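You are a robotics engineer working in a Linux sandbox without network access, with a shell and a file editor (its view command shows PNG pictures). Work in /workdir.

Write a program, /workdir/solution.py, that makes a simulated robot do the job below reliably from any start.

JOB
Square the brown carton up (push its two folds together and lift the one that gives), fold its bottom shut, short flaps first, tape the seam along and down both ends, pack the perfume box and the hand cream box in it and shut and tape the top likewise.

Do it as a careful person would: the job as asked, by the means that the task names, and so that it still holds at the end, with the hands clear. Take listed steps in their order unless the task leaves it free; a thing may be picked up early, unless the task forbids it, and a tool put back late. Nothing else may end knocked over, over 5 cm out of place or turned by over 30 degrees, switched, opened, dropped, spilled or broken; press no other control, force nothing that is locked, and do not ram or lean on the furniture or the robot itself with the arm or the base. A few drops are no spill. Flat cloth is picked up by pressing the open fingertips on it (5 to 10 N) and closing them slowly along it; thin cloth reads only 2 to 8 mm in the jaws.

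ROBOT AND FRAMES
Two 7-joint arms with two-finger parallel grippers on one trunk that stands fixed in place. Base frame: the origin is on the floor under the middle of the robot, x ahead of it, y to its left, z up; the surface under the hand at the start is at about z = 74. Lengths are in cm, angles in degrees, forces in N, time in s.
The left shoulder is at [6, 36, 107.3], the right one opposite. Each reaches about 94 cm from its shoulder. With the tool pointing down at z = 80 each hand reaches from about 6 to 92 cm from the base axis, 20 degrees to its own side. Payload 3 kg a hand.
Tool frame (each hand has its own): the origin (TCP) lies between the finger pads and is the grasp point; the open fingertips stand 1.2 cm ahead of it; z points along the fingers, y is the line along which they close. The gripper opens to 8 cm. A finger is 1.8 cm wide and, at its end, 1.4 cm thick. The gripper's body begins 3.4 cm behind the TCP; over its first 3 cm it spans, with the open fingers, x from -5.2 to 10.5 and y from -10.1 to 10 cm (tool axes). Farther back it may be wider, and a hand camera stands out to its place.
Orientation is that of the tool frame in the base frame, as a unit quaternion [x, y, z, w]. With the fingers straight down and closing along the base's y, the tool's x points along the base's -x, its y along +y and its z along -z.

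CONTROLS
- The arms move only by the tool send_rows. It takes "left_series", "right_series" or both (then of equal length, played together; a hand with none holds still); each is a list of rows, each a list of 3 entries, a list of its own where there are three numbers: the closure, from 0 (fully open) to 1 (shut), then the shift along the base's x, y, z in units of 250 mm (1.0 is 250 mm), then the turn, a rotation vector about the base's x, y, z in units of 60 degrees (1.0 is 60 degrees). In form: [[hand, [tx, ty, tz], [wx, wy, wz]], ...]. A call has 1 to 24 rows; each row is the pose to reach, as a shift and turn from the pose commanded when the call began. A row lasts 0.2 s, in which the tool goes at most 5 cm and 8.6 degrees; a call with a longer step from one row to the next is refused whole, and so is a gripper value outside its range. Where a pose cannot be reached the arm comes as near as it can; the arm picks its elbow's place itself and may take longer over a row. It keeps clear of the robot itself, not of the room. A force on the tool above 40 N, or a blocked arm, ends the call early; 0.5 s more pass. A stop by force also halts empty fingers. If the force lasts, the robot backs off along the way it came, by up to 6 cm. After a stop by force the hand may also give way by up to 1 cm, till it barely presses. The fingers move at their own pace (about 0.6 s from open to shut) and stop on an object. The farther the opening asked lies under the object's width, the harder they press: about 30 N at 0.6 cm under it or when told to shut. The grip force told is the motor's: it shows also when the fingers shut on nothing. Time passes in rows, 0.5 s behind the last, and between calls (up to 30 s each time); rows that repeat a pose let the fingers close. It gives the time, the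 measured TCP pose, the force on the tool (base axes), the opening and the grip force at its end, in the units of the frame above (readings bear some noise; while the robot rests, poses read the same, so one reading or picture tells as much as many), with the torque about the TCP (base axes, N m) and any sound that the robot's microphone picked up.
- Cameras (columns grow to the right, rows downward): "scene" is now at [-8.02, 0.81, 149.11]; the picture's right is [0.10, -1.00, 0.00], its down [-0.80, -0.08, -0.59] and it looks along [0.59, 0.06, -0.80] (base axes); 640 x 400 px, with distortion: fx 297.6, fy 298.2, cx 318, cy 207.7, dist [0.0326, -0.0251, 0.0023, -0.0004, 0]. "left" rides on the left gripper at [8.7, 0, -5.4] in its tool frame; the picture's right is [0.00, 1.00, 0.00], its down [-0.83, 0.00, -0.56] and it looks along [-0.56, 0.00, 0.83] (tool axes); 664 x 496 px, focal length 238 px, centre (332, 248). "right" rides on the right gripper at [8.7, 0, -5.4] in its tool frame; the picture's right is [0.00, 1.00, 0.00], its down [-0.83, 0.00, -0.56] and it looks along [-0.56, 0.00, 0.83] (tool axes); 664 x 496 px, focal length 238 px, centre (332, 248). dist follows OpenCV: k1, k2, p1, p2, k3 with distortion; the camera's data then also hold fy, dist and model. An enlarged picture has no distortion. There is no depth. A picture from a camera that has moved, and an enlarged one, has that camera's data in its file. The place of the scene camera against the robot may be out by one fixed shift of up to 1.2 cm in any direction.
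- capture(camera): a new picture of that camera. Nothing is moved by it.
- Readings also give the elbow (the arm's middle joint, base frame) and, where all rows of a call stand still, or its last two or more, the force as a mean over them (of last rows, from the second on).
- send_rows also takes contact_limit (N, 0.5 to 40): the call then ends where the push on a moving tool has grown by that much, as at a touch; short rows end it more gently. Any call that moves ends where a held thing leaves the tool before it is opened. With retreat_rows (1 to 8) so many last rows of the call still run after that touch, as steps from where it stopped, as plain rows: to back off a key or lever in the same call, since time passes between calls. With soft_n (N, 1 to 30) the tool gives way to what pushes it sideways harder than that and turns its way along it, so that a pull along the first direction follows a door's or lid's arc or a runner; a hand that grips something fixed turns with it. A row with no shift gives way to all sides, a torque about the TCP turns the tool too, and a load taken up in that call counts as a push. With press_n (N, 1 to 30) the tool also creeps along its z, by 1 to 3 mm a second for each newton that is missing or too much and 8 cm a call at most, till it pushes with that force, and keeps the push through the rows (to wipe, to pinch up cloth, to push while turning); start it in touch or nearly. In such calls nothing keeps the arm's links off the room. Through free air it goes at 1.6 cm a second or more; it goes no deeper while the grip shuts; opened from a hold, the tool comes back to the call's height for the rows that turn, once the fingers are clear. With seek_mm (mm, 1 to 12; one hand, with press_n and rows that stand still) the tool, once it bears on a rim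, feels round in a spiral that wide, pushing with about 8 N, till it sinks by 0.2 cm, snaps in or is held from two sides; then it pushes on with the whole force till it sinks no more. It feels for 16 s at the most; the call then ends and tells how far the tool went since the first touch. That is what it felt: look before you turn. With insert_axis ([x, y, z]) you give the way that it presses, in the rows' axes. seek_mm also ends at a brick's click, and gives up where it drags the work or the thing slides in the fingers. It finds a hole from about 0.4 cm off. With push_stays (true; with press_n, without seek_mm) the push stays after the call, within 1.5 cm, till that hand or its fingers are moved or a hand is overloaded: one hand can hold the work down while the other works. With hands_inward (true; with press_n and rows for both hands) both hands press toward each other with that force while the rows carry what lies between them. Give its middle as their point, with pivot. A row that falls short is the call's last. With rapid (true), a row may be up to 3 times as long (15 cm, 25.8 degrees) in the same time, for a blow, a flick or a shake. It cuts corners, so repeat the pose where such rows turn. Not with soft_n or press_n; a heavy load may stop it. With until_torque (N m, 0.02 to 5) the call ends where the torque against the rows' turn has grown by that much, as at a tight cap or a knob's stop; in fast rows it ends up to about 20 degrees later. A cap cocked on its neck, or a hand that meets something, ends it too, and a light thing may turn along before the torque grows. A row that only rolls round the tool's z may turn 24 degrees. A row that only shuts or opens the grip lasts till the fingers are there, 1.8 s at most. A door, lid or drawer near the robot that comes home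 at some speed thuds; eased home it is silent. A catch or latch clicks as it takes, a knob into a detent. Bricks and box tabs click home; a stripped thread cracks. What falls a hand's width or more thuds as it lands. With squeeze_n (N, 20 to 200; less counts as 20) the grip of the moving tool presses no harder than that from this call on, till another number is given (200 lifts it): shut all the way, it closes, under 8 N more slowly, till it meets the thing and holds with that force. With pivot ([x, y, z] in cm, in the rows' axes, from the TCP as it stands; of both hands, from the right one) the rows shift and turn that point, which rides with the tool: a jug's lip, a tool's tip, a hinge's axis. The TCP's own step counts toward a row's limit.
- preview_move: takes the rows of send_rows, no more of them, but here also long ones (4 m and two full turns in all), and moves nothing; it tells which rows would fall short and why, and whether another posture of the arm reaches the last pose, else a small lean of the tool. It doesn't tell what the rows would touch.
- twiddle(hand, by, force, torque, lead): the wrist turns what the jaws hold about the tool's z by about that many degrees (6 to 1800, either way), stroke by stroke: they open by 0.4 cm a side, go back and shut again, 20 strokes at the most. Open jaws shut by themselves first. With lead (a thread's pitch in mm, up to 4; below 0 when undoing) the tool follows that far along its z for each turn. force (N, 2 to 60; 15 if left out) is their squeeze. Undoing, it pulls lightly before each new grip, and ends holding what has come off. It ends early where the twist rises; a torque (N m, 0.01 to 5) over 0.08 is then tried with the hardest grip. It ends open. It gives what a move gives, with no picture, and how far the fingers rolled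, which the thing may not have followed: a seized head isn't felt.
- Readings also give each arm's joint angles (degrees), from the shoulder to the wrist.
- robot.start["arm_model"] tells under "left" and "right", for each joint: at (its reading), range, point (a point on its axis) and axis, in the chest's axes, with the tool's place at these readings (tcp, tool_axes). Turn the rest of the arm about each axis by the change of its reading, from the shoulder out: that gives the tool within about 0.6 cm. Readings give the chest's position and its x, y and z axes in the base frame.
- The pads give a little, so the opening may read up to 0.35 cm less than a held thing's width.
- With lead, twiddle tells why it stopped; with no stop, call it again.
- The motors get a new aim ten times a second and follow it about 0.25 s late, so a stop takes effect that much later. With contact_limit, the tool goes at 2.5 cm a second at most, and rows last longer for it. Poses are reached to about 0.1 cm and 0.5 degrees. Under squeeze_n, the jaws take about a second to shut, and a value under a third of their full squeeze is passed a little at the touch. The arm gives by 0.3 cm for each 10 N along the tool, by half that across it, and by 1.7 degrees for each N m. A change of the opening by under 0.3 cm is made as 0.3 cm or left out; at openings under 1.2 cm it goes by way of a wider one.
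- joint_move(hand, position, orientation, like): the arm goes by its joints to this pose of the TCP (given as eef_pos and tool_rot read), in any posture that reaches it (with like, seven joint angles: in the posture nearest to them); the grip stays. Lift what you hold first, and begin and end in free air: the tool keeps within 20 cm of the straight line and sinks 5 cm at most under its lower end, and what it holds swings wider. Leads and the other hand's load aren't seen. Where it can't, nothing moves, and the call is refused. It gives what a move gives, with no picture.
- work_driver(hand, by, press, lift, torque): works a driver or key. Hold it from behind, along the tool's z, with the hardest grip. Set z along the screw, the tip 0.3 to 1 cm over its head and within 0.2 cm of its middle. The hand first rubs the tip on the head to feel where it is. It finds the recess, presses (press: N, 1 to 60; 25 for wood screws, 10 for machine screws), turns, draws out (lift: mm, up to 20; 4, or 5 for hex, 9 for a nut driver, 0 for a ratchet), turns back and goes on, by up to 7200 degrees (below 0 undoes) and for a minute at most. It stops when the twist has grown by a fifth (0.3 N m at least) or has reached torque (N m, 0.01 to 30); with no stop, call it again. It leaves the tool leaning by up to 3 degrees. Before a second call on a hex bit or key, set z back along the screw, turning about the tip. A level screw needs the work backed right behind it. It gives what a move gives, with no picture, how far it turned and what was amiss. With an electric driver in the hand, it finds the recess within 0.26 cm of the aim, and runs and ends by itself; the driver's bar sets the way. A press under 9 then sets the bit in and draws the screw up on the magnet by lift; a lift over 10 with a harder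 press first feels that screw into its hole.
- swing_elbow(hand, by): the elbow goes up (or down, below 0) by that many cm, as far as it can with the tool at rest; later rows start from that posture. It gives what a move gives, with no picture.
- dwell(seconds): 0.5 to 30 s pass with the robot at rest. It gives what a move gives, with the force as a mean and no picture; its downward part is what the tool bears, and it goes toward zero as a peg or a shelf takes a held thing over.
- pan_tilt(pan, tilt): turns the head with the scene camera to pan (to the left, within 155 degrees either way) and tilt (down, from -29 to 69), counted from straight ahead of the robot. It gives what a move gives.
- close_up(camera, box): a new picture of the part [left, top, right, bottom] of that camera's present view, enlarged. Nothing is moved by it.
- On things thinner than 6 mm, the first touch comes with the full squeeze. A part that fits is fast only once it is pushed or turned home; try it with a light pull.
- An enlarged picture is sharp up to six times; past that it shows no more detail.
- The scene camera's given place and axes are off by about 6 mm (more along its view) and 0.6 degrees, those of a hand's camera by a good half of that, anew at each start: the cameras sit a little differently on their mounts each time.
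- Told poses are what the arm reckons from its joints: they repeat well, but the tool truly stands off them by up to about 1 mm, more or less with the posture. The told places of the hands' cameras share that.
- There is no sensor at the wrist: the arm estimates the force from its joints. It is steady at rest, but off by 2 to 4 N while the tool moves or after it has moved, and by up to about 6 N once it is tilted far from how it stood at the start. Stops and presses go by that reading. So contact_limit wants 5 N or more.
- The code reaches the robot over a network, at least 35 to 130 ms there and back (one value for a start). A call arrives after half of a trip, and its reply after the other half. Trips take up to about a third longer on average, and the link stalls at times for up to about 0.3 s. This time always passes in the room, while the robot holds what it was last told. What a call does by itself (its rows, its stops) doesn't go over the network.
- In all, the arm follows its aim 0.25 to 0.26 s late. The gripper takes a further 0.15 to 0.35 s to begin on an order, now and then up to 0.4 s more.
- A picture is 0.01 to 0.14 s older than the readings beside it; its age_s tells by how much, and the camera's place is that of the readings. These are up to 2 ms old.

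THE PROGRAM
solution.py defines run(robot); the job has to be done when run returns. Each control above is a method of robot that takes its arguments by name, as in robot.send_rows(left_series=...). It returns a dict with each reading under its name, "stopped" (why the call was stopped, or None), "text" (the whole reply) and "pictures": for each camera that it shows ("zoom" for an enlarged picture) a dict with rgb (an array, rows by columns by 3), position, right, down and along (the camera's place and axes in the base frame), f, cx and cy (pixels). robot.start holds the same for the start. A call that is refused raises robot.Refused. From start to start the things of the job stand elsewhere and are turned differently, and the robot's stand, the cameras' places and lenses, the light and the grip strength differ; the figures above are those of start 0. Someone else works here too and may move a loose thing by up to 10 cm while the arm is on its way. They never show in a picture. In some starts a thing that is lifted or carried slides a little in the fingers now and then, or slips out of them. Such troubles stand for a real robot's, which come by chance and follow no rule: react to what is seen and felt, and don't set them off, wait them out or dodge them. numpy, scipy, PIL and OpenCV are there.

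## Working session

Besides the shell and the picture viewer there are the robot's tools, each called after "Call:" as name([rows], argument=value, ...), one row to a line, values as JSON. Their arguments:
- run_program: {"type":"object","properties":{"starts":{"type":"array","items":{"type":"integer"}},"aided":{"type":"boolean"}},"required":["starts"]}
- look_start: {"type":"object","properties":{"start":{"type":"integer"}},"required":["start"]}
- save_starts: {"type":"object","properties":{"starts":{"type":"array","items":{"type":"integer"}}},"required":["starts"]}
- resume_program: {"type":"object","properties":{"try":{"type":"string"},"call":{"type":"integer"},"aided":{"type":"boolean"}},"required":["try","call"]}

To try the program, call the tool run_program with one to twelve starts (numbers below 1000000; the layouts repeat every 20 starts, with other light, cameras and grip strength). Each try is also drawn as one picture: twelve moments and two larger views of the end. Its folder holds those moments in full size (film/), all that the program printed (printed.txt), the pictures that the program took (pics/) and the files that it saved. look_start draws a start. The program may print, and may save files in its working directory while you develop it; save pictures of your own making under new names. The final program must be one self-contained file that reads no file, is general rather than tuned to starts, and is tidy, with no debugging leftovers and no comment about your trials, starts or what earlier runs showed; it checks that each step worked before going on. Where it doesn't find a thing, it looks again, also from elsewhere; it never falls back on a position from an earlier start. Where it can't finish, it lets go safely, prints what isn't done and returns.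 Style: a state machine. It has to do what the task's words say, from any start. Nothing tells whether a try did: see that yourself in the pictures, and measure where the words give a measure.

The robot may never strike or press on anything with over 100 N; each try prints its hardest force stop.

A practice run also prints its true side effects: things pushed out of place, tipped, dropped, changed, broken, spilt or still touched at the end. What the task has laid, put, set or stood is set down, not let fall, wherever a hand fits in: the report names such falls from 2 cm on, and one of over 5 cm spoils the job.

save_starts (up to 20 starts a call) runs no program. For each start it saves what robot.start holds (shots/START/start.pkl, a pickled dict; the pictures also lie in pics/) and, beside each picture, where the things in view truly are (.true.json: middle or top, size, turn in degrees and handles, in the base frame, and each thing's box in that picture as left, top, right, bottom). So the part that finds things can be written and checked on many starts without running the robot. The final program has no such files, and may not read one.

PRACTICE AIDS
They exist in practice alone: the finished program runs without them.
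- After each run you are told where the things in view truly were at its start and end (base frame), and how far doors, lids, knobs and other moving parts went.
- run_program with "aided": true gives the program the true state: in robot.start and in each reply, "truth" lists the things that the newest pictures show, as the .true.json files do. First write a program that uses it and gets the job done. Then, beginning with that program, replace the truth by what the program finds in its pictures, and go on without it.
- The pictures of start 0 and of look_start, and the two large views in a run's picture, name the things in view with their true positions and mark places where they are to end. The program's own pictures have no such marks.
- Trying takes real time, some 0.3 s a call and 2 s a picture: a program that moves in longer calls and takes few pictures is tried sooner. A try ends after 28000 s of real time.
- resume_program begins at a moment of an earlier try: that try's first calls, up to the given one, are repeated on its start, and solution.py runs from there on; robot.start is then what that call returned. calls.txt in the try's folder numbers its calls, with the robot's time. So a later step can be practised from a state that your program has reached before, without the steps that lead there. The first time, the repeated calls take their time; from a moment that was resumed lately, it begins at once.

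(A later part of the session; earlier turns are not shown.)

View /workdir/dev/a.png

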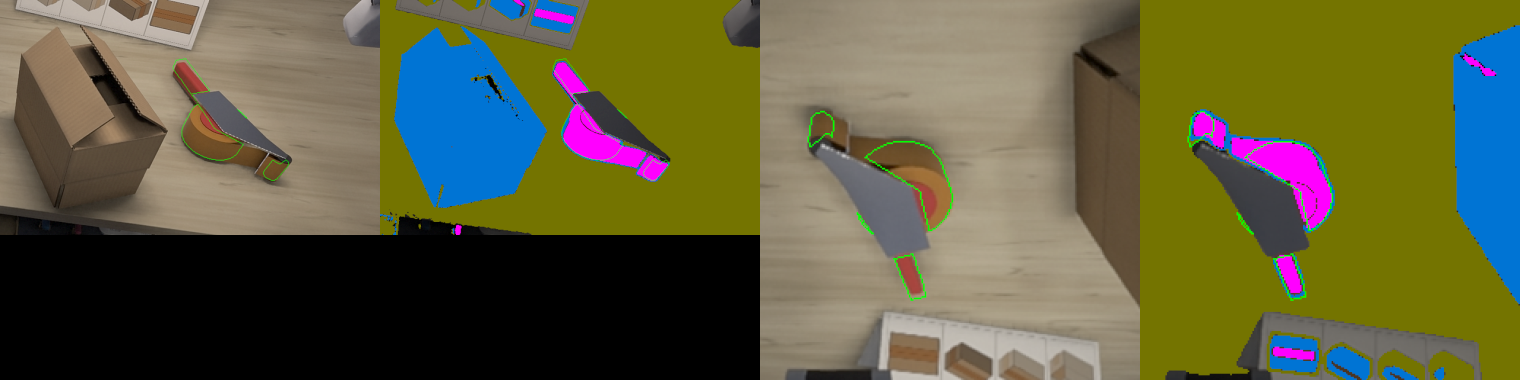

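```bash
cd /workdir; wc -l dev/src/*; cat dev/src/10_base.py
```

```text
  279 dev/src/10_base.py
  245 dev/src/20_vision.py
  294 dev/src/30_poses.py
  157 dev/src/35_eyes.py
   85 dev/src/38_roller.py
  481 dev/src/40_job.py
   87 dev/src/dev_tail.py
   65 dev/src/truth_eyes.py
 1693 total
"""Erect the brown carton, tape its bottom, pack two boxes and tape its top.

Lengths are in cm and angles in degrees, all in the base frame. The job runs as a
state machine (class Job); every state looks at its result before the next begins.
"""
import itertools
import math
from collections import Counter, namedtuple
from contextlib import suppress

import cv2
import numpy as np
from scipy.ndimage import minimum_filter
from scipy.spatial.transform import Rotation
from scipy.stats import theilslopes

X, Y, Z = np.eye(3)
HANDS = ('left', 'right')
SIDE = {'left': -1, 'right': 1}
SHOULDER = {'left': np.array([6.0, 36.0, 107.3]), 'right': np.array([6.0, -36.0, 107.3])}
TABLE = 74.0

# The carton. Its creases lie on the inner faces of the card.
LENGTH, WIDTH, CARD, FLAP = 22.0, 15.0, 0.36, 7.55
LONG_WALL, SHORT_WALL = 9.6, 8.8
HALF_LENGTH, HALF_WIDTH = LENGTH / 2 + CARD, WIDTH / 2 + CARD
OPEN_END = LONG_WALL / 2 + FLAP     # from the middle of the walls to the flaps' free edges
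SHUT_END = LONG_WALL / 2 + 0.2      # ... and to the outside of shut flaps
FLAT_HALF = (LENGTH + WIDTH) / 2
MIDDLE_HEIGHT = {'bottom up': OPEN_END, 'upright': SHUT_END}

# How the carton stands, and how far the short and the long flaps of its upper end lean inward.
# While it is flat or lying, short is the angle of its short walls.
Stage = namedtuple('Stage', 'stance short long')
FLAT = Stage('flat', 2, 0)
FOLDED, CREASED, SPREAD = 92, 50, -50

# The goods, in the order in which they are stacked, and the tray under them.
GOODS = {'perfume box': (11.5, 5.0, 3.8), 'hand cream box': (12.5, 4.2, 3.4)}
TRAY_SIZE, TRAY_FLOOR = (27.0, 17.0, 1.2), TABLE + 0.5

# The tape gun in its own frame: x toward the nose, z along the roll's axle.
GUN_ROLL, GUN_ROLL_RADIUS = np.array([3.6, 0.8, 0.0]), 5.45
GUN_ROLLER, GUN_ROLLER_RADIUS = np.array([14.15, -5.05, 0.0]), 1.2
GUN_GRIP = np.array([-3.8, -1.6, 0.0])
GUN_HANDLE, GUN_HANDLE_X = 2.25, (-15.3, -2.5)
GUN_PLATE = [(-4.0, 2.5), (5.0, 2.8), (14.8, -4.0), (14.0, -6.0), (-4.0, -2.8)]
GUN_NOSE, GUN_HEIGHT = 15.35, 5.8

TIP, PAD = 1.1, 0.85                # the fingertip's edges lie at tool z = TIP, x = +-PAD


class Trouble(Exception):
    """A step did not go as planned."""


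# ---------------------------------------------------------------- geometry

def heading(yaw):
    return np.array([math.cos(math.radians(yaw)), math.sin(math.radians(yaw)), 0.0])


def yaw_of(vector):
    return math.degrees(math.atan2(vector[1], vector[0]))


def wrap(angle, period=360.0):
    return (angle + period / 2) % period - period / 2


def turn(axis, angle):
    return Rotation.from_rotvec(np.asarray(axis) * math.radians(angle)).as_matrix()


def rotation_vector(R):
    return np.degrees(Rotation.from_matrix(R).as_rotvec())


def tool(camera_yaw, lean_yaw=0.0, lean=0.0):
    """The tool pointing down, its camera toward one yaw and its top leaning toward another."""
    x = heading(camera_yaw)
    return turn(heading(lean_yaw + 90), lean) @ np.column_stack([x, np.cross(x, Z), -Z])


class Pose(namedtuple('Pose', 'p R')):
    def by(self, shift):
        return Pose(self.p + shift, self.R)

    def up(self, height):
        return self.by(Z * height)

    def at_height(self, z):
        return self.up(z - self.p[2])


class Spot(namedtuple('Spot', 'x y yaw')):
    """A place and a direction on the table."""

    @property
    def along(self):
        return heading(self.yaw)

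    @property
    def across(self):
        return heading(self.yaw + 90)

    def at(self, along=0.0, across=0.0, z=TABLE):
        return np.array([self.x, self.y, z]) + self.along * along + self.across * across

    def moved(self, along=0.0, across=0.0, yaw=0.0):
        return Spot(*self.at(along, across)[:2], self.yaw + yaw)

    def toward(self, other, share):
        return Spot(*(np.array(self) + (np.array(other) - np.array(self)) * share))

    def facing(self, yaw, period=180.0):
        """The same thing, described by its direction nearest to this yaw."""
        return Spot(self.x, self.y, yaw + wrap(self.yaw - yaw, period))

    def distance(self, other):
        return math.hypot(self.x - other.x, self.y - other.y)

    def near(self, other, distance, angle):
        return self.distance(other) <= distance and abs(wrap(self.yaw - other.yaw)) <= angle


# ---------------------------------------------------------------- arms

def in_reach(hand, pose):
    """Whether the wrist stays within the length of the arm from the shoulder."""
    arm = pose.p - 20.7 * pose.R[:, 2] - SHOULDER[hand]
    along = arm @ pose.R[:, 2]
    return math.hypot(along, math.sqrt(arm @ arm - along ** 2) - 8.8) < 70


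class Leg:
    """The straight way between two poses; a wide swivel goes the way round that the wrist allows."""

    MIDDLE_YAW = {'left': 110, 'right': 230}

    def __init__(self, hand, start, end):
        first, last = (wrap(yaw_of(pose.R[:, 0]) - self.MIDDLE_YAW[hand]) for pose in (start, end))
        pointing_down = max(start.R[2, 2], end.R[2, 2]) < -0.7
        self.start, self.shift = start, end.p - start.p
        self.swivel = last - first if pointing_down and abs(last - first) > 120 else 0.0
        self.spin = rotation_vector(turn(Z, -self.swivel) @ end.R @ start.R.T)

    def rows_needed(self, step):
        return max(1, math.ceil(np.linalg.norm(self.shift) / step - 1e-6),
                   math.ceil((abs(self.swivel) + np.linalg.norm(self.spin)) / 8 - 1e-6))

    def pose(self, share):
        return Pose(self.start.p + self.shift * share,
                    turn(Z, self.swivel * share) @ turn(self.spin, share) @ self.start.R)


class Arms:
    """Turns lists of poses into calls of the robot and keeps track of what it was told."""

    PARK = {'left': Pose(np.array([45.0, 26.0, 110.0]), tool(180, 180, 10)),
            'right': Pose(np.array([45.0, -44.0, 110.0]), tool(180, 180, 10))}
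    PARK_JOINTS = {'left': [2.6, -33.1, 11.4, 145.7, 6.7, 66.9, 9.6],
                   'right': [-8.3, -33.4, -3.8, 146.5, -2.2, 66.8, -10.5]}
    CLEAR_HEIGHT = 107.0

    def __init__(self, robot):
        self.robot = robot
        self.reply = robot.start
        self.aim = {hand: self.pose(hand) for hand in HANDS}
        self.closure = {hand: min(1.0, max(0.0, 1 - self.opening(hand) / 8)) for hand in HANDS}
        self.sounds = ''

    def pose(self, hand):
        return Pose(np.array(self.reply[hand + '_eef_pos'], float),
                    Rotation.from_quat(self.reply[hand + '_tool_rot']).as_matrix())

    def opening(self, hand):
        return self.reply[hand + '_grip_width']

    def holds(self, hand):
        return self.closure[hand] == 1 and 1.5 < self.opening(hand) < 6

    def sync(self, *hands):
        for hand in hands or HANDS:
            self.aim[hand] = self.pose(hand)

    def call(self, control, **arguments):
        try:
            self.reply = getattr(self.robot, control)(**arguments)
        except self.robot.Refused as refusal:
            raise Trouble('%s was refused: %s' % (control, refusal))
        self.sounds += ' '.join(line for line in self.reply['text'].split('\n') if 'heard' in line)
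        return self.reply['stopped']

    def heard(self, sound):
        """Whether this sound came since the last time of asking."""
        sounds, self.sounds = self.sounds, ''
        return sound in sounds

    def play(self, paths, step=4.5, hold=0, **options):
        """Move the hands together through their lists of poses; True if a touch ended the move."""
        rows = {hand: [self.aim[hand]] for hand in paths}
        for poses in zip(*paths.values()):
            legs = {hand: Leg(hand, rows[hand][-1], pose) for hand, pose in zip(paths, poses)}
            count = max(leg.rows_needed(step) for leg in legs.values())
            for hand, leg in legs.items():
                rows[hand] += [leg.pose(k / count) for k in range(1, count + 1)]
        rows = {hand: poses[1:] + poses[-1:] * hold for hand, poses in rows.items()}
        for first in range(0, max(map(len, rows.values())), 24):
            if self.send({hand: rows[hand][first:first + 24] for hand in paths}, options):
                return True
        return False

    def send(self, rows, options):
        series = {hand + '_series': [[float(self.closure[hand]), ((p - self.aim[hand].p) / 25).tolist(),
                                      (rotation_vector(R @ self.aim[hand].R.T) / 60).tolist()]
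                                     for p, R in poses] for hand, poses in rows.items()}
        stopped = self.call('send_rows', **series, **options)
        for hand in set(HANDS) - set(rows):
            self.sync(hand)
        if stopped:
            self.sync(*rows)
            if 'as much as was asked' in stopped:
                return True
            raise Trouble(stopped)
        for hand, poses in rows.items():
            self.aim[hand], pose = poses[-1], self.pose(hand)
            if 'press_n' in options:
                self.sync(hand)
            elif (np.linalg.norm(pose.p - poses[-1].p) > 1.6
                  or np.linalg.norm(rotation_vector(pose.R @ poses[-1].R.T)) > 5):
                self.sync(*rows)
                raise Trouble('the %s hand did not reach its pose' % hand)
        return False

    def move(self, hand, poses, brace=False, **options):
        """Move one hand; with brace the other keeps pushing as it does."""
        paths = {hand: poses}
        if brace:
            other = HANDS[hand == 'left']
            paths[other] = [self.aim[other]] * len(poses)
        return self.play(paths, **options)

    def both(self, pose_of, ways, **options):
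        """Move both hands through pose_of(hand, *way) for each way."""
        return self.play({hand: [pose_of(hand, *way) for way in ways] for hand in HANDS}, **options)

    def grip(self, hand, closure, **options):
        self.closure[hand] = closure
        self.move(hand, [self.aim[hand]], hold=6, **options)

    def touch(self, hand, direction, reach, step=0.06):
        """Feel slowly along a direction; True if something was met."""
        return self.move(hand, [self.aim[hand].by(direction * reach)], step=step, contact_limit=5)

    def ease(self, hand, poses):
        """Go slowly through poses near things, where nothing should be met."""
        if self.move(hand, poses, step=0.5, hold=1, contact_limit=12):
            raise Trouble('the %s hand met something on its way' % hand)

    def park(self, *hands):
        """Lift the hands clear and bring the arms to their resting posture, out of the scene's view."""
        hands = hands or HANDS
        paths = {}
        for hand in hands:
            lifted, goal = self.aim[hand].at_height(max(self.aim[hand].p[2], self.CLEAR_HEIGHT)), self.PARK[hand].p
            paths[hand] = [lifted, lifted.by(0.2 * (goal - lifted.p))]
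        with suppress(Trouble):
            self.play(paths)
        for hand in hands:
            if self.aim[hand].p[2] < self.CLEAR_HEIGHT - 8:
                raise Trouble('the %s hand could not be lifted clear' % hand)
            self.swing(hand, self.PARK[hand], self.PARK_JOINTS[hand])

    def swing(self, hand, pose, joints):
        """Go through free air to a pose, in the posture nearest to these joint angles."""
        self.call('joint_move', hand=hand, position=pose.p.tolist(), like=joints,
                  orientation=Rotation.from_matrix(pose.R).as_quat().tolist())
        self.sync(hand)
```

```bash
cd /workdir; cat dev/src/20_vision.py
```

```text
# ---------------------------------------------------------------- what things look like
# A model is a list of convex solids, each given by points in the frame of the thing's spot.

class Screen(np.ndarray):
    """The corners of a sheet of no telling colour; it hides the solids from where the corners run anticlockwise."""


def block(xs, ys, zs):
    return np.array([[x, y, z] for x in xs for y in ys for z in zs], float)


def flat_model():
    return [block(np.linspace(-FLAT_HALF, FLAT_HALF, 21), (-OPEN_END, OPEN_END), (0.2, 1.05))]


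def tube_model(angle):
    """The carton lying on a long wall, its short walls standing at this angle."""
    wall = block((-HALF_LENGTH, HALF_LENGTH), (-OPEN_END, OPEN_END), [0])
    rise = heading(angle) * (WIDTH + CARD)
    return [np.vstack([wall, wall + [rise[0], 0, rise[1] + CARD]])]


def flap_points(outward, angle, radii, sideways, middle):
    """Points on the outer face of an upper flap; outward is its wall's direction from the middle."""
    half, wall = (HALF_WIDTH, LONG_WALL) if outward % 180 else (HALF_LENGTH, SHORT_WALL)
    points = block([CARD / 2], sideways, radii) @ turn(Y, -angle).T + [half - CARD / 2, 0, middle + wall / 2]
    return points @ turn(Z, outward).T


def carton_model(stance, short, long):
    """The carton with the flaps of its upper end leaning inward by these angles."""
    if stance == 'flat':
        return flat_model()
    if stance == 'lying':
        return tube_model(short)
    if stance == 'on end':
        return [block((-SHUT_END, OPEN_END - 0.2), (-HALF_WIDTH, HALF_WIDTH), (0, 2 * HALF_LENGTH))]
    middle = MIDDLE_HEIGHT[stance]
    solids = [block((-HALF_LENGTH, HALF_LENGTH), (-HALF_WIDTH, HALF_WIDTH), (0, middle + SHORT_WALL / 2 + 0.2))]
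    for outward, angle, half in ((0, short, WIDTH / 2), (180, short, WIDTH / 2),
                                 (90, long, LENGTH / 2), (270, long, LENGTH / 2)):
        solids.append(flap_points(outward, angle, (-0.3, FLAP), (-half, half), middle))
    return solids


def cylinder(centre, radius, half_height):
    return np.array([centre + heading(a) * radius + Z * z for a in range(0, 360, 15) for z in (-half_height, half_height)])


def gun_model(roll=0):
    """The tape gun on the table, rolled about its length; on edge it rests on the end of its handle."""
    solids = [cylinder(GUN_ROLL, GUN_ROLL_RADIUS, 2.4), cylinder(GUN_ROLLER, GUN_ROLLER_RADIUS, 2.0),
              block(np.linspace(*GUN_HANDLE_X, 9), GUN_GRIP[1] + np.array([-0.5, 0.5]) * GUN_HANDLE, (-1.15, 1.15)),
              np.array([(x, y, -2.6) for x, y in GUN_PLATE]).view(Screen)]
    R = turn(Y, -np.interp(roll, [-180, -90, 0, 90, 180], [0, 19.5, 0, 6.9, 0])) @ turn(X, roll)
    foot = (np.vstack(solids) @ R[2]).min() - 0.3 * abs(R[2, 2])
    return [points @ R.T - Z * foot for points in solids]


def box_model(name, floor=TRAY_FLOOR - TABLE):
    length, width, height = GOODS[name]
    return [block(np.linspace(-length / 2, length / 2, 7), (-width / 2, width / 2), (floor, floor + height))]


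def placed(model, spot):
    R = turn(Z, spot.yaw)
    return [points @ R.T + spot.at() for points in model]


# Ranges of log(R / G) and log(G / B), counted from those of the bare table.
COLOURS = {'table': [(-0.035, 0.03, -0.1, 0.1)],
           'wood': [(-0.04, 0.07, -0.15, 0.15)],
           'card': [(0.075, 0.27, -0.12, 0.3)],
           'tape': [(0.15, 0.6, 0.33, 2.0)],
           'handle': [(0.5, 3.0, -0.7, 0.3)],
           'paper': [(-0.2, -0.045, -0.35, -0.03)],
           'perfume box': [(-0.04, 0.45, -1.6, -0.25)],
           'hand cream box': [(-1.0, -0.19, -0.3, 0.05)]}
COLOURS['carton'] = COLOURS['card'] + COLOURS['tape']
COLOURS['gun'] = COLOURS['handle'] + COLOURS['tape']


# ---------------------------------------------------------------- pictures

class View:
    """One picture without distortion, with its camera and its colours."""

    def __init__(self, picture, tint=(0.0, 0.0), shift=0.0):
        self.position = picture['position'] + shift
        self.axes = np.column_stack([picture[axis] for axis in ('right', 'down', 'along')])
        self.focal, self.centre = picture['f'], np.array([picture['cx'], picture['cy']])
        logs = np.log(cv2.GaussianBlur(picture['rgb'].astype(np.float32), (0, 0), 1.2) + 2)
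        self.light, self.chroma, self.tint = logs[..., 1], logs[..., :2] - logs[..., 1:], tint
        self.hidden = np.zeros(self.light.shape, bool)

    def mask(self, colour):
        red, yellow = np.moveaxis(self.chroma - self.tint, -1, 0)
        ranges = [(a < red) & (red < b) & (c < yellow) & (yellow < d) for a, b, c, d in COLOURS[colour]]
        return np.any(ranges, 0) & ~self.hidden

    def only_on(self, table, carton):
        """Leave out of account what may look like the gun: the floor round the table, and the carton."""
        covered = cv2.dilate(self.silhouette(carton), np.ones((7, 7), np.uint8)) > 0
        self.hidden = covered & self.mask('carton') | (self.silhouette([table]) == 0) & self.mask('gun')
        return self

    def pixels(self, points):
        """Where the points appear, and which of them lie before the camera."""
        local = (points - self.position) @ self.axes
        return self.centre + self.focal * local[..., :2] / np.maximum(local[..., 2:], 0.5), local[..., 2] > 0.5

    def sample(self, image, points):
        """The image's values at the points; nan where they are out of view."""
        pixels, before = self.pixels(points)
        column, row = np.moveaxis(np.rint(pixels).astype(int), -1, 0)
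        seen = before & (column >= 0) & (column < image.shape[1]) & (row >= 0) & (row < image.shape[0])
        values = image[row * seen, column * seen].astype(float)
        values[~seen] = np.nan
        return values

    def share(self, colour, points):
        return np.mean(self.sample(self.mask(colour), points) == 1)

    def silhouette(self, solids):
        canvas = np.zeros(self.light.shape, np.uint8)
        for points in solids:
            pixels, before = self.pixels(points)
            solid = not isinstance(points, Screen)
            if before.sum() > 2 and (solid or np.linalg.det(points[:3] - self.position) < 0):
                cv2.fillConvexPoly(canvas, cv2.convexHull(np.int32(pixels[before] * 16)), int(solid), shift=4)
        return canvas


def climb(merit, start, steps, levels):
    """The values near start with the highest merit, found by steps that halve."""
    best, top = np.array(start, float), merit(start)
    ways = np.array(list(itertools.product((0, 1, -1), repeat=len(steps))))[1:]
    for level in range(levels):
        gained = True
        while gained:
            gained = False
            for move in ways * steps / 2 ** level:
                value = merit(best + move)
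                if value > top:
                    best, top, gained = best + move, value, True
    return best


class Match:
    """How well the silhouettes of models cover one colour in some views."""

    def __init__(self, views, colour):
        self.views, self.masks = views, [view.mask(colour) for view in views]
        self.bare = [view.mask('wood') for view in views]
        self.scores = [np.select([mask, bare, view.hidden], [1, -1, 0], -0.5).astype(np.float32)
                       for view, mask, bare in zip(views, self.masks, self.bare)]

    def merit(self, solids):
        return sum(cv2.sumElems(cv2.copyTo(score, view.silhouette(solids)))[0]
                   for view, score in zip(self.views, self.scores))

    def faults(self, solids):
        """The shares of the silhouettes that lack the colour, that show wood, and of their rims that have it."""
        counts = np.zeros(5)
        for view, mask, bare in zip(self.views, self.masks, self.bare):
            inside = view.silhouette(solids)
            width = 2 * int(0.04 * math.sqrt(inside.sum())) + 3
            rim = cv2.dilate(inside, np.ones((width, width), np.uint8)) > inside
            excused = 0.8 * (inside & view.hidden).sum()
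            counts += [inside.sum() - excused, (inside > mask).sum() - excused, (inside & bare).sum(),
                       rim.sum(), (rim & mask).sum()]
        area, lacking, wood, rim, spilt = counts + 1
        return lacking / area, wood / area, spilt / rim

    def accepts(self, solids):
        lacking, wood, spilt = self.faults(solids)
        return lacking < 0.5 and wood < 0.14 and spilt < 0.4

    def fit(self, model, guesses):
        """The spot near one of the guesses at which the model matches best."""
        def merit(values):
            return self.merit(placed(model, Spot(*values)))
        rough = [climb(merit, guess, (2, 2, 8), 2) for guess in sorted(guesses, key=merit)[-6:]]
        return Spot(*climb(merit, max(rough, key=merit), (1, 1, 4), 5))


# ---------------------------------------------------------------- reading the table

SCENE_BOX = np.array([0, 0, 640, 400])
CELL = 0.5
PLAN = np.stack(np.meshgrid(np.arange(15, 130, CELL), np.arange(-95, 55, CELL), [TABLE], indexing='ij'), -1)[:, :, 0]


def commonest_tint(view):
    """The colour of the bare table: the commonest one on its plane."""
    chroma = view.sample(view.chroma, PLAN[40:180, 40:-30]).reshape(-1, 2)
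    counts, reds, yellows = np.histogram2d(*chroma[~np.isnan(chroma[:, 0])].T, 200, [(-0.4, 0.6), (-0.25, 0.75)])
    red, yellow = np.unravel_index(cv2.GaussianBlur(counts, (0, 0), 3).argmax(), counts.shape)
    return np.array([reds[red:red + 2].mean(), yellows[yellow:yellow + 2].mean()])


def patches(view, colour, height=0.0, within=True, gap=1):
    """The largest connected patches of a colour on the table's plan, across gaps of so many cells."""
    mask = ((view.sample(view.mask(colour), PLAN + Z * height) == 1) & within).astype(np.uint8)
    for operation, size in ((cv2.MORPH_CLOSE, gap), (cv2.MORPH_OPEN, 3)):
        mask = cv2.morphologyEx(mask, operation, np.ones((size, size)))
    _, labels, stats, _ = cv2.connectedComponentsWithStats(mask)
    return [labels == label for label in 1 + np.argsort(-stats[1:, cv2.CC_STAT_AREA])[:3]]


def table_top(view):
    """How far ahead the table top begins, past its dark front face, and the plan's cells that it covers."""
    wood = patches(view, 'wood')
    if not wood:
        raise Trouble('the table is not in view')
    strip = PLAN[:, np.abs(PLAN[0, :, 1]) < 36]
    covered = (view.sample(view.mask('wood') | view.mask('card'), strip) == 1).mean(1) > 0.6
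    first = np.convolve(covered, np.ones(12), 'valid').argmax()
    light = np.median(np.nan_to_num(view.sample(view.light, strip[first:first + 16])), 1)
    edge = strip[first + 1 + np.argmax(light[2:] - light[:-2]), 0, 0]
    hull = cv2.convexHull(cv2.findNonZero(wood[0].astype(np.uint8)))
    return edge, (cv2.fillConvexPoly(np.zeros(PLAN.shape[:2], np.uint8), hull, 1) > 0) & (PLAN[..., 0] > edge - 1)


def leaflet_foot(view, top, edge):
    """The middle of the standing leaflet's front edge, facing away from the robot."""
    found = patches(view, 'paper', within=top & np.all(np.abs(PLAN - [edge + 52, -15, TABLE]) < [15, 38, 1], -1), gap=9)
    if not found:
        return None
    columns = np.flatnonzero(found[0].any(0))
    foot = PLAN[found[0].argmax(0)[columns], columns]
    foot = foot[len(foot) // 4:-len(foot) // 4]
    slope, offset = theilslopes(foot[:, 0], foot[:, 1], method='joint')[:2]
    y = foot[:, 1].mean()
    return Spot(offset + slope * y, y, -math.degrees(math.atan(slope)))


def slot_contrast(view, flat):
    """How clearly the slots between the flaps show where they lie if the short wall is on the left."""
    lines = np.array([[flat.at(WIDTH - FLAT_HALF + along, across, TABLE + 1.0)
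                       for across in np.r_[-11.5:-5.5:0.25, 5.5:11.5:0.25]] for along in np.arange(-1.5, 1.6, 0.1)])
    light = np.nan_to_num(view.sample(view.light, lines)).mean(1)
    return np.median(light) - light.min()
```

```bash
cd /workdir; cat dev/src/30_poses.py
```

```text
# ---------------------------------------------------------------- where the hands go

FOLD_YAW = 245.0        # the carton's direction while its short flaps are folded and while it is packed
FOLD_GAP = 1.3          # how far outside the flat carton's folds the fingers come down


def drag_pose(hand, middle, line_yaw, height):
    """Shut fingers on the flat carton, on either side of a middle point, cameras outward."""
    outward = line_yaw + (180 if hand == 'left' else 0)
    p = middle + heading(outward) * 10
    to_shoulder = np.append(SHOULDER[hand][:2] - p[:2], 0)
    R = tool(outward, yaw_of(to_shoulder), float(np.clip(3 * (np.linalg.norm(to_shoulder) - 75), 10, 20)))
    return Pose(np.array([p[0], p[1], TABLE + height]) - R[:, 2] * TIP, R)


def fold_pose(hand, flat, place, lean):
    """The inner edge of the shut fingertips at a place in one of the flat carton's folds."""
    R = tool(flat.yaw - 180, flat.yaw + (180 if hand == 'left' else 0), lean)
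    return Pose(place - R @ [PAD * SIDE[hand], 0, TIP], R)


def fold_slide(angle):
    """How far the carton is slid to the right as it opens, so that the hands stay apart."""
    return np.interp(angle, [40, 42, 46, 72], [0, 0.3, 1, 11])


def fold_place(flat, angle):
    """Where the right fold is when the short walls stand at this angle."""
    arc = heading(angle) * WIDTH
    return flat.at(LENGTH - FLAT_HALF + arc[0] + fold_slide(angle), 0, TABLE + CARD + arc[1])


def opening_pose(hand, flat, angle, bite):
    """A hand on its fold of the opening carton, pushed in by bite."""
    if hand == 'right':
        return fold_pose(hand, flat, fold_place(flat, angle) - bite * flat.along, 6)
    place = flat.at(fold_slide(angle) + bite - FLAT_HALF, 0, TABLE + np.interp(angle, [40, 44], [0.35, 1.1]))
    return fold_pose(hand, flat, place, np.interp(angle, [50, 62, 84], [6, 12, 28]))


class Tumble(namedtuple('Tumble', 'half near far half_height side height roll dip')):
    """A quarter turn of the carton, pinched between both hands; its near face goes up.

    half: half the distance between the pinched walls. near, far, half_height: the carton's outline
    round its middle, seen along the pinch. side, height: where the fingers touch, toward the robot
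    and up from the middle. roll, dip: how the hands are turned at first and how far they point down.
    """
    CLOSURE = 0.625

    def pose(self, hand, start, end, share, gap, lift):
        """start and end are spots whose yaw points from the left hand to the right one."""
        spot = start.toward(end, share)
        axis, near = spot.along, -spot.across
        tip = turn(axis, -90 * share)
        foot = min((tip @ (near * a + Z * b))[2] for a in (self.near, -self.far)
                   for b in (-self.half_height[0], self.half_height[1]))
        outward = spot.yaw + (180 if hand == 'left' else 0)
        R = turn(axis, self.roll) @ tool(outward + 180, outward, 90 - self.dip)
        p = heading(outward) * (self.half + gap) + near * self.side + Z * self.height - R @ [PAD, 0, TIP]
        return Pose(spot.at(z=TABLE - foot + lift) + tip @ p, tip @ R)


STAND_UP = Tumble(HALF_LENGTH + 0.05, OPEN_END, OPEN_END, (HALF_WIDTH, HALF_WIDTH), 1.2, 3.4, 30, 7)
ONTO_END = Tumble(HALF_WIDTH, HALF_LENGTH, HALF_LENGTH, (OPEN_END, SHUT_END), 4.5, 1.5, 30, 10)
ONTO_BOTTOM = Tumble(HALF_WIDTH, OPEN_END, SHUT_END, (HALF_LENGTH, HALF_LENGTH), 4.2, 5.0, 90, 15)


def flap_pose(hinge, outward, angle, radius, gap, R, edges, face=1):
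    """Fingertip edges against a flap that leans inward by angle: on its outer face (1) or inner (-1)."""
    c, s = math.cos(math.radians(angle)), math.sin(math.radians(angle))
    along, normal = Z * c - heading(outward) * s, face * (heading(outward) * c + Z * s)
    edges = np.array(edges) @ R.T
    return Pose(hinge + along * (radius - edges.mean(0) @ along)
                + normal * (CARD / 2 + gap - (edges @ normal).min()), R)


def short_flap_pose(hand, spot, middle, angle, gap=0.0, radius=None):
    """The inner finger of an open hand on a short flap; middle is the height of the walls' middle."""
    outward = spot.yaw + (180 if hand == 'left' else 0)
    hinge = spot.at(SIDE[hand] * (LENGTH + CARD) / 2, 0, middle + SHORT_WALL / 2)
    radius = radius or np.interp(angle, [0, 70, 135], [5.5, 4.5, 3.6])
    edges = [[0, SIDE[hand] * y, TIP] for y in (4.0, 5.4)]
    return flap_pose(hinge, outward, angle, radius, gap, tool(spot.yaw - 90, outward, 15), edges)


def long_flap_pose(hand, spot, middle, angle, gap=0.0, radius=None, face=1):
    """Both fingers of an open hand on a long flap."""
    outward = spot.yaw + 90 * SIDE[hand]
    hinge = spot.at(0, SIDE[hand] * (WIDTH + CARD) / 2, middle + LONG_WALL / 2)
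    radius = radius or np.interp(angle, [0, 90], [5.5, 4.4])
    for lean in range(25 if face > 0 else 15, -1, -1):
        pose = flap_pose(hinge, outward, angle, radius, gap, tool(outward, outward, lean),
                         [[-PAD, 0, TIP], [PAD, 0, TIP]], face)
        if in_reach(hand, pose):
            break
    return pose


def holding_pose(spot, along, z, lean):
    """The open left hand with a finger on each long flap, its lowest edge at z."""
    R = tool(spot.yaw - 25, spot.yaw - 25, lean)
    p = spot.at(along) - R[:, 2] * TIP
    return Pose(np.array([p[0], p[1], z - (R @ [PAD, 0, TIP])[2]]), R)


def sliding_pose(spot, point, camera, lean):
    """Fingertips on a point of a thing; the point and the camera's yaw are given in the thing's frame."""
    R = tool(spot.yaw + camera, spot.yaw + camera, lean)
    return Pose(spot.at(*point[:2], TABLE + point[2] + PAD * abs(R[2, 0])) - R[:, 2] * TIP, R)


def gun_grip_pose(gun):
    return Pose(gun.at(*GUN_GRIP[:2], TABLE + GUN_HEIGHT / 2), tool(gun.yaw + 180))


def gun_raising(gun):
    """Poses that tip the gun up over its nose, so that the grip never bears it level, and turn the hand to the right."""
    start, poses = gun_grip_pose(gun).p, []
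    for share in np.linspace(0, 1, 21):
        rise, run, _ = heading(90 - 80 * share)
        height = (GUN_NOSE - GUN_GRIP[0]) * rise + GUN_HEIGHT / 2 * run + 0.3 + 3 * share ** 3
        yaw = np.interp(share, [0, 0.7], [gun.yaw, -90])
        poses.append(Pose(np.append(start[:2], TABLE + height), turn(Z, yaw) @ turn(Y, 80 * share) @ tool(180)))
    return poses


def gun_axes(spot, angle):
    """The gun's axes over the seam; angle is that of its nose below the way along the seam."""
    c, s = math.cos(math.radians(angle)), math.sin(math.radians(angle))
    return np.column_stack([c * spot.along - s * Z, -s * spot.along - c * Z, spot.across])


def roller_pose(spot, along, z, angle):
    """The right hand's pose that puts the gun's roller at this place over the seam."""
    axes = gun_axes(spot, angle)
    return Pose(spot.at(along, 0, z) + axes @ (GUN_GRIP - GUN_ROLLER), axes @ tool(180))


def roller_place(pose):
    return pose.p + pose.R @ tool(180).T @ (GUN_ROLLER - GUN_GRIP)


def box_pose(box, top):
    """The left hand on a box's sides, camera toward the box's yaw and tilted up to clear the carton's rim."""
    return Pose(box.at(0.6, 0, top - 0.8), tool(box.yaw, box.yaw + 180, 18))


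# ---------------------------------------------------------------- room on the table

def hand_points():
    fingers = [[x, y, z] for x in (-0.9, 0.9) for y in (-1.6, 0, 1.6) for z in (TIP, -1.5)]
    body = [[x, y, z] for x in (-1.9, 1.9) for y in np.linspace(-10.1, 10.1, 7) for z in (-3.4, -7, -11)]
    blocks = [[x, y, z] for x in (-5.3, 7.3, 10.8) for y in (-2, 2) for z in (-4.8, -8.5)]
    wrist = [heading(a) * r + Z * z for a in range(0, 360, 45) for r, z in ((4.4, -11), (4.6, -16), (5.6, -21))]
    return np.array(fingers + body + blocks + wrist, float)


HAND_POINTS = hand_points()
Obstacle = namedtuple('Obstacle', 'spot half radius height')


def points_of(poses):
    return np.vstack([HAND_POINTS @ R.T + p for p, R in poses])


def outline(spot, half_along, half_across):
    steps = np.linspace(-1, 1, 13)
    rim = [(a, b) for a in steps for b in (-1, 1)] + [(a, b) for a in (-1, 1) for b in steps]
    return np.array([spot.at(a * half_along, b * half_across) for a, b in rim])


def furnish(leaflet, goods, gun):
    """The obstacles on the table, by name. The tray lies under the middle of the goods."""
    first, second = goods.values()
    tray = Spot((first.x + second.x) / 2, (first.y + second.y) / 2, yaw_of(first.at() - second.at()))
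    things = {name: [Obstacle(goods[name], np.array(size[:2]) / 2, 0, TRAY_FLOOR - TABLE + size[2])]
              for name, size in GOODS.items()}
    things['tray'] = [Obstacle(tray, np.array(TRAY_SIZE[:2]) / 2, 0, TRAY_SIZE[2] + 1.5)]
    things['leaflet'] = [Obstacle(leaflet.moved(8), (8, 21), 0, 26)] if leaflet else []
    things['gun'] = [Obstacle(gun.moved(*GUN_ROLL[:2]), (0, 0), GUN_ROLL_RADIUS, GUN_HEIGHT),
                     Obstacle(gun.moved(10.5, -3, -29), (4, 0), 2.2, GUN_HEIGHT),
                     Obstacle(gun.moved(-8.9, GUN_GRIP[1]), (6.4, 0), 1.2, 4.2)]
    return things


class Room(namedtuple('Room', 'edge things')):
    """The table's near edge and what stands on it; tells where there is room to work."""

    def round_carton(self, carton, stage, moved):
        """The room in which the named thing is moved while the carton stands there."""
        *half, height = np.abs(np.vstack(carton_model(*stage))).max(0)
        return Room(self.edge, {**self.things, moved: [], 'carton': [Obstacle(carton, half, 0, height)]})

    def clearance(self, points):
        """The least distance of these points (..., n, 3) from anything on the table."""
        least = np.inf
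        for spot, half, radius, height in itertools.chain(*self.things.values()):
            local = (points - spot.at()) @ np.column_stack([spot.along, spot.across])
            beside = np.linalg.norm(np.maximum(np.abs(local) - half, 0), axis=-1) - radius
            above = points[..., 2] - TABLE - height
            distance = np.where(np.maximum(beside, above) < 0, np.maximum(beside, above),
                                np.hypot(np.maximum(beside, 0), np.maximum(above, 0)))
            least = np.minimum(least, distance.min(-1))
        return least

    def roomiest(self, points, wish, xs, ys, enough=2.5, pull=0.05):
        """The place for points (given round the origin) that has room and lies near the wished one."""
        grid = np.array([[x, y, 0] for x in xs for y in ys], float)
        room = np.minimum(self.clearance(grid[:, None] + points), enough)
        return grid[np.argmax(room - pull * np.linalg.norm(grid[:, :2] - wish[:2], axis=1)), :2]

    def station(self):
        """Where the carton stands while it is closed, turned over and packed."""
        x = max(53.0, self.edge + 11)
        line = Spot(0, 0, FOLD_YAW)
        poses = [STAND_UP.pose(hand, line, line, 1, gap, 0) for hand in HANDS for gap in (0, 2.5)]
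        poses += [short_flap_pose(hand, line, TABLE + SHUT_END, 160) for hand in HANDS]
        poses += [ONTO_BOTTOM.pose(hand, Spot(0, 0, 273), Spot(0, 0, 285), share, gap, 0)
                  for hand in HANDS for share in (0, 1) for gap in (0, 2.5)]
        points = np.vstack([points_of(poses)] + [outline(Spot(0, 0, yaw), HALF_LENGTH + 1, HALF_WIDTH + 1)
                                                 for yaw in (195, 220, 245)])
        return Spot(*self.roomiest(points, (x, -13), [x], np.arange(-15, -8.9)), FOLD_YAW)

    def squaring_points(self, flat):
        tube = flat.moved(fold_slide(90) + 1 - WIDTH / 2)
        poses = [opening_pose(hand, flat, *way) for hand in HANDS for way in ((2, -FOLD_GAP), (84, 0))]
        poses += [STAND_UP.pose(hand, tube, tube, 0, gap, 0) for hand in HANDS for gap in (0, 3)]
        return np.vstack([points_of(poses), outline(flat, FLAT_HALF, OPEN_END)])

    def squaring_spot(self, station):
        """Where the flat carton should lie so that the hands can open it and pick it up."""
        xs, ys = np.arange(max(self.edge + 9, 43), max(self.edge + 14, 65)), np.arange(-25, -3.9)
        spots = [Spot(*self.roomiest(self.squaring_points(Spot(0, 0, yaw)), station, xs, ys), yaw)
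                 for yaw in (250, 260, 270, 280)]
        return max(spots, key=lambda spot: min(self.clearance(self.squaring_points(spot)), 2.5)
                   - 0.05 * spot.distance(station) - 0.02 * abs(spot.yaw - 268))

    def drag_path(self, start, goal):
        """Spots through which the flat carton can be slid and turned to its goal."""
        count = max(2, math.ceil(abs(goal.yaw - start.yaw) / 10))
        path = [start]
        for share in np.arange(count) / count:
            wish = start.toward(goal, share)
            if share == 0 and abs(goal.yaw - start.yaw) < 15:
                continue
            xs = [x for x in np.arange(-8, 8.1) + path[-1].x if self.edge + 9 < x] or [self.edge + 10]
            points = outline(Spot(0, 0, wish.yaw), FLAT_HALF, OPEN_END)
            path.append(Spot(*self.roomiest(points, wish, xs, np.arange(-8, 8.1) + path[-1].y, 2.0), wish.yaw))
        return path + [goal]

    def route(self, model, start, goal):
        """Spots through which a thing can be slid round the others, found by a wave that spreads from the goal."""
        points, steps = np.vstack([solid[::5] for solid in model]), np.array([3, 3, 15])
        cells = np.stack(np.meshgrid(*(np.arange(-n, n + 1) for n in (15, 21, 16)), indexing='ij'), -1)
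        goal = goal.facing(start.yaw, 360)
        spots = cells * steps + goal
        turned = np.array([points @ turn(Z, yaw).T for yaw in spots[0, 0, :, 2]])
        room = self.clearance(turned + (spots * [1, 1, 0] + Z * TABLE)[..., None, :])
        room = np.minimum(room, spots[..., 0] - self.edge - 8)
        toll = 1 + 0.1 * np.linalg.norm(cells, axis=-1) + 3 * np.maximum(3 - room, 0) ** 2
        cost = np.where(cells.any(-1), np.inf, 0)
        for _ in range(50):
            cost = np.minimum(cost, toll + minimum_filter(cost, 3))
        route, cell = [start], np.rint((np.array(start) - goal) / steps)
        while cell.any():
            around = np.abs(cells - cell).max(-1) <= 1
            if not np.isfinite(cost[around]).any():
                raise Trouble('there is no way back across the table')
            cell = cells[around][cost[around].argmin()]
            route.append(Spot(*(cell * steps + goal)))
        return route if len(route) > 1 else [start, goal]

    def stroke(self, route, point):
        """The hand that can follow a point of a thing farthest along its route, and its poses.

        Where the point is out of reach, the fingers press a little nearer to the robot.
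        """
        def follow(hand, swivel, lean, nearer):
            poses, camera = [], Leg.MIDDLE_YAW[hand] + swivel - route[0].yaw
            for spot in route:
                pose = sliding_pose(spot, point - heading(-route[0].yaw) * nearer, camera, lean)
                if (abs(swivel + spot.yaw - route[0].yaw) > 120 or not in_reach(hand, pose)
                        or pose.p[1] * SIDE[hand] > 14 or self.clearance(points_of([pose])) < 0.5):
                    break
                poses.append(pose)
            room = np.mean([min(self.clearance(points_of([pose])), 3) for pose in poses] or 0)
            return len(poses) + (room - abs(lean) / 15 - abs(swivel) / 300 - 2 * nearer) / 5, hand, poses
        ways = itertools.product(HANDS, range(-120, 121, 15), (0, 12, -12, 20, -20), (0, 2.2))
        _, hand, poses = max((follow(*way) for way in ways), key=lambda stroke: stroke[0])
        if len(poses) < 2:
            raise Trouble('neither hand has room there')
        return hand, poses
```

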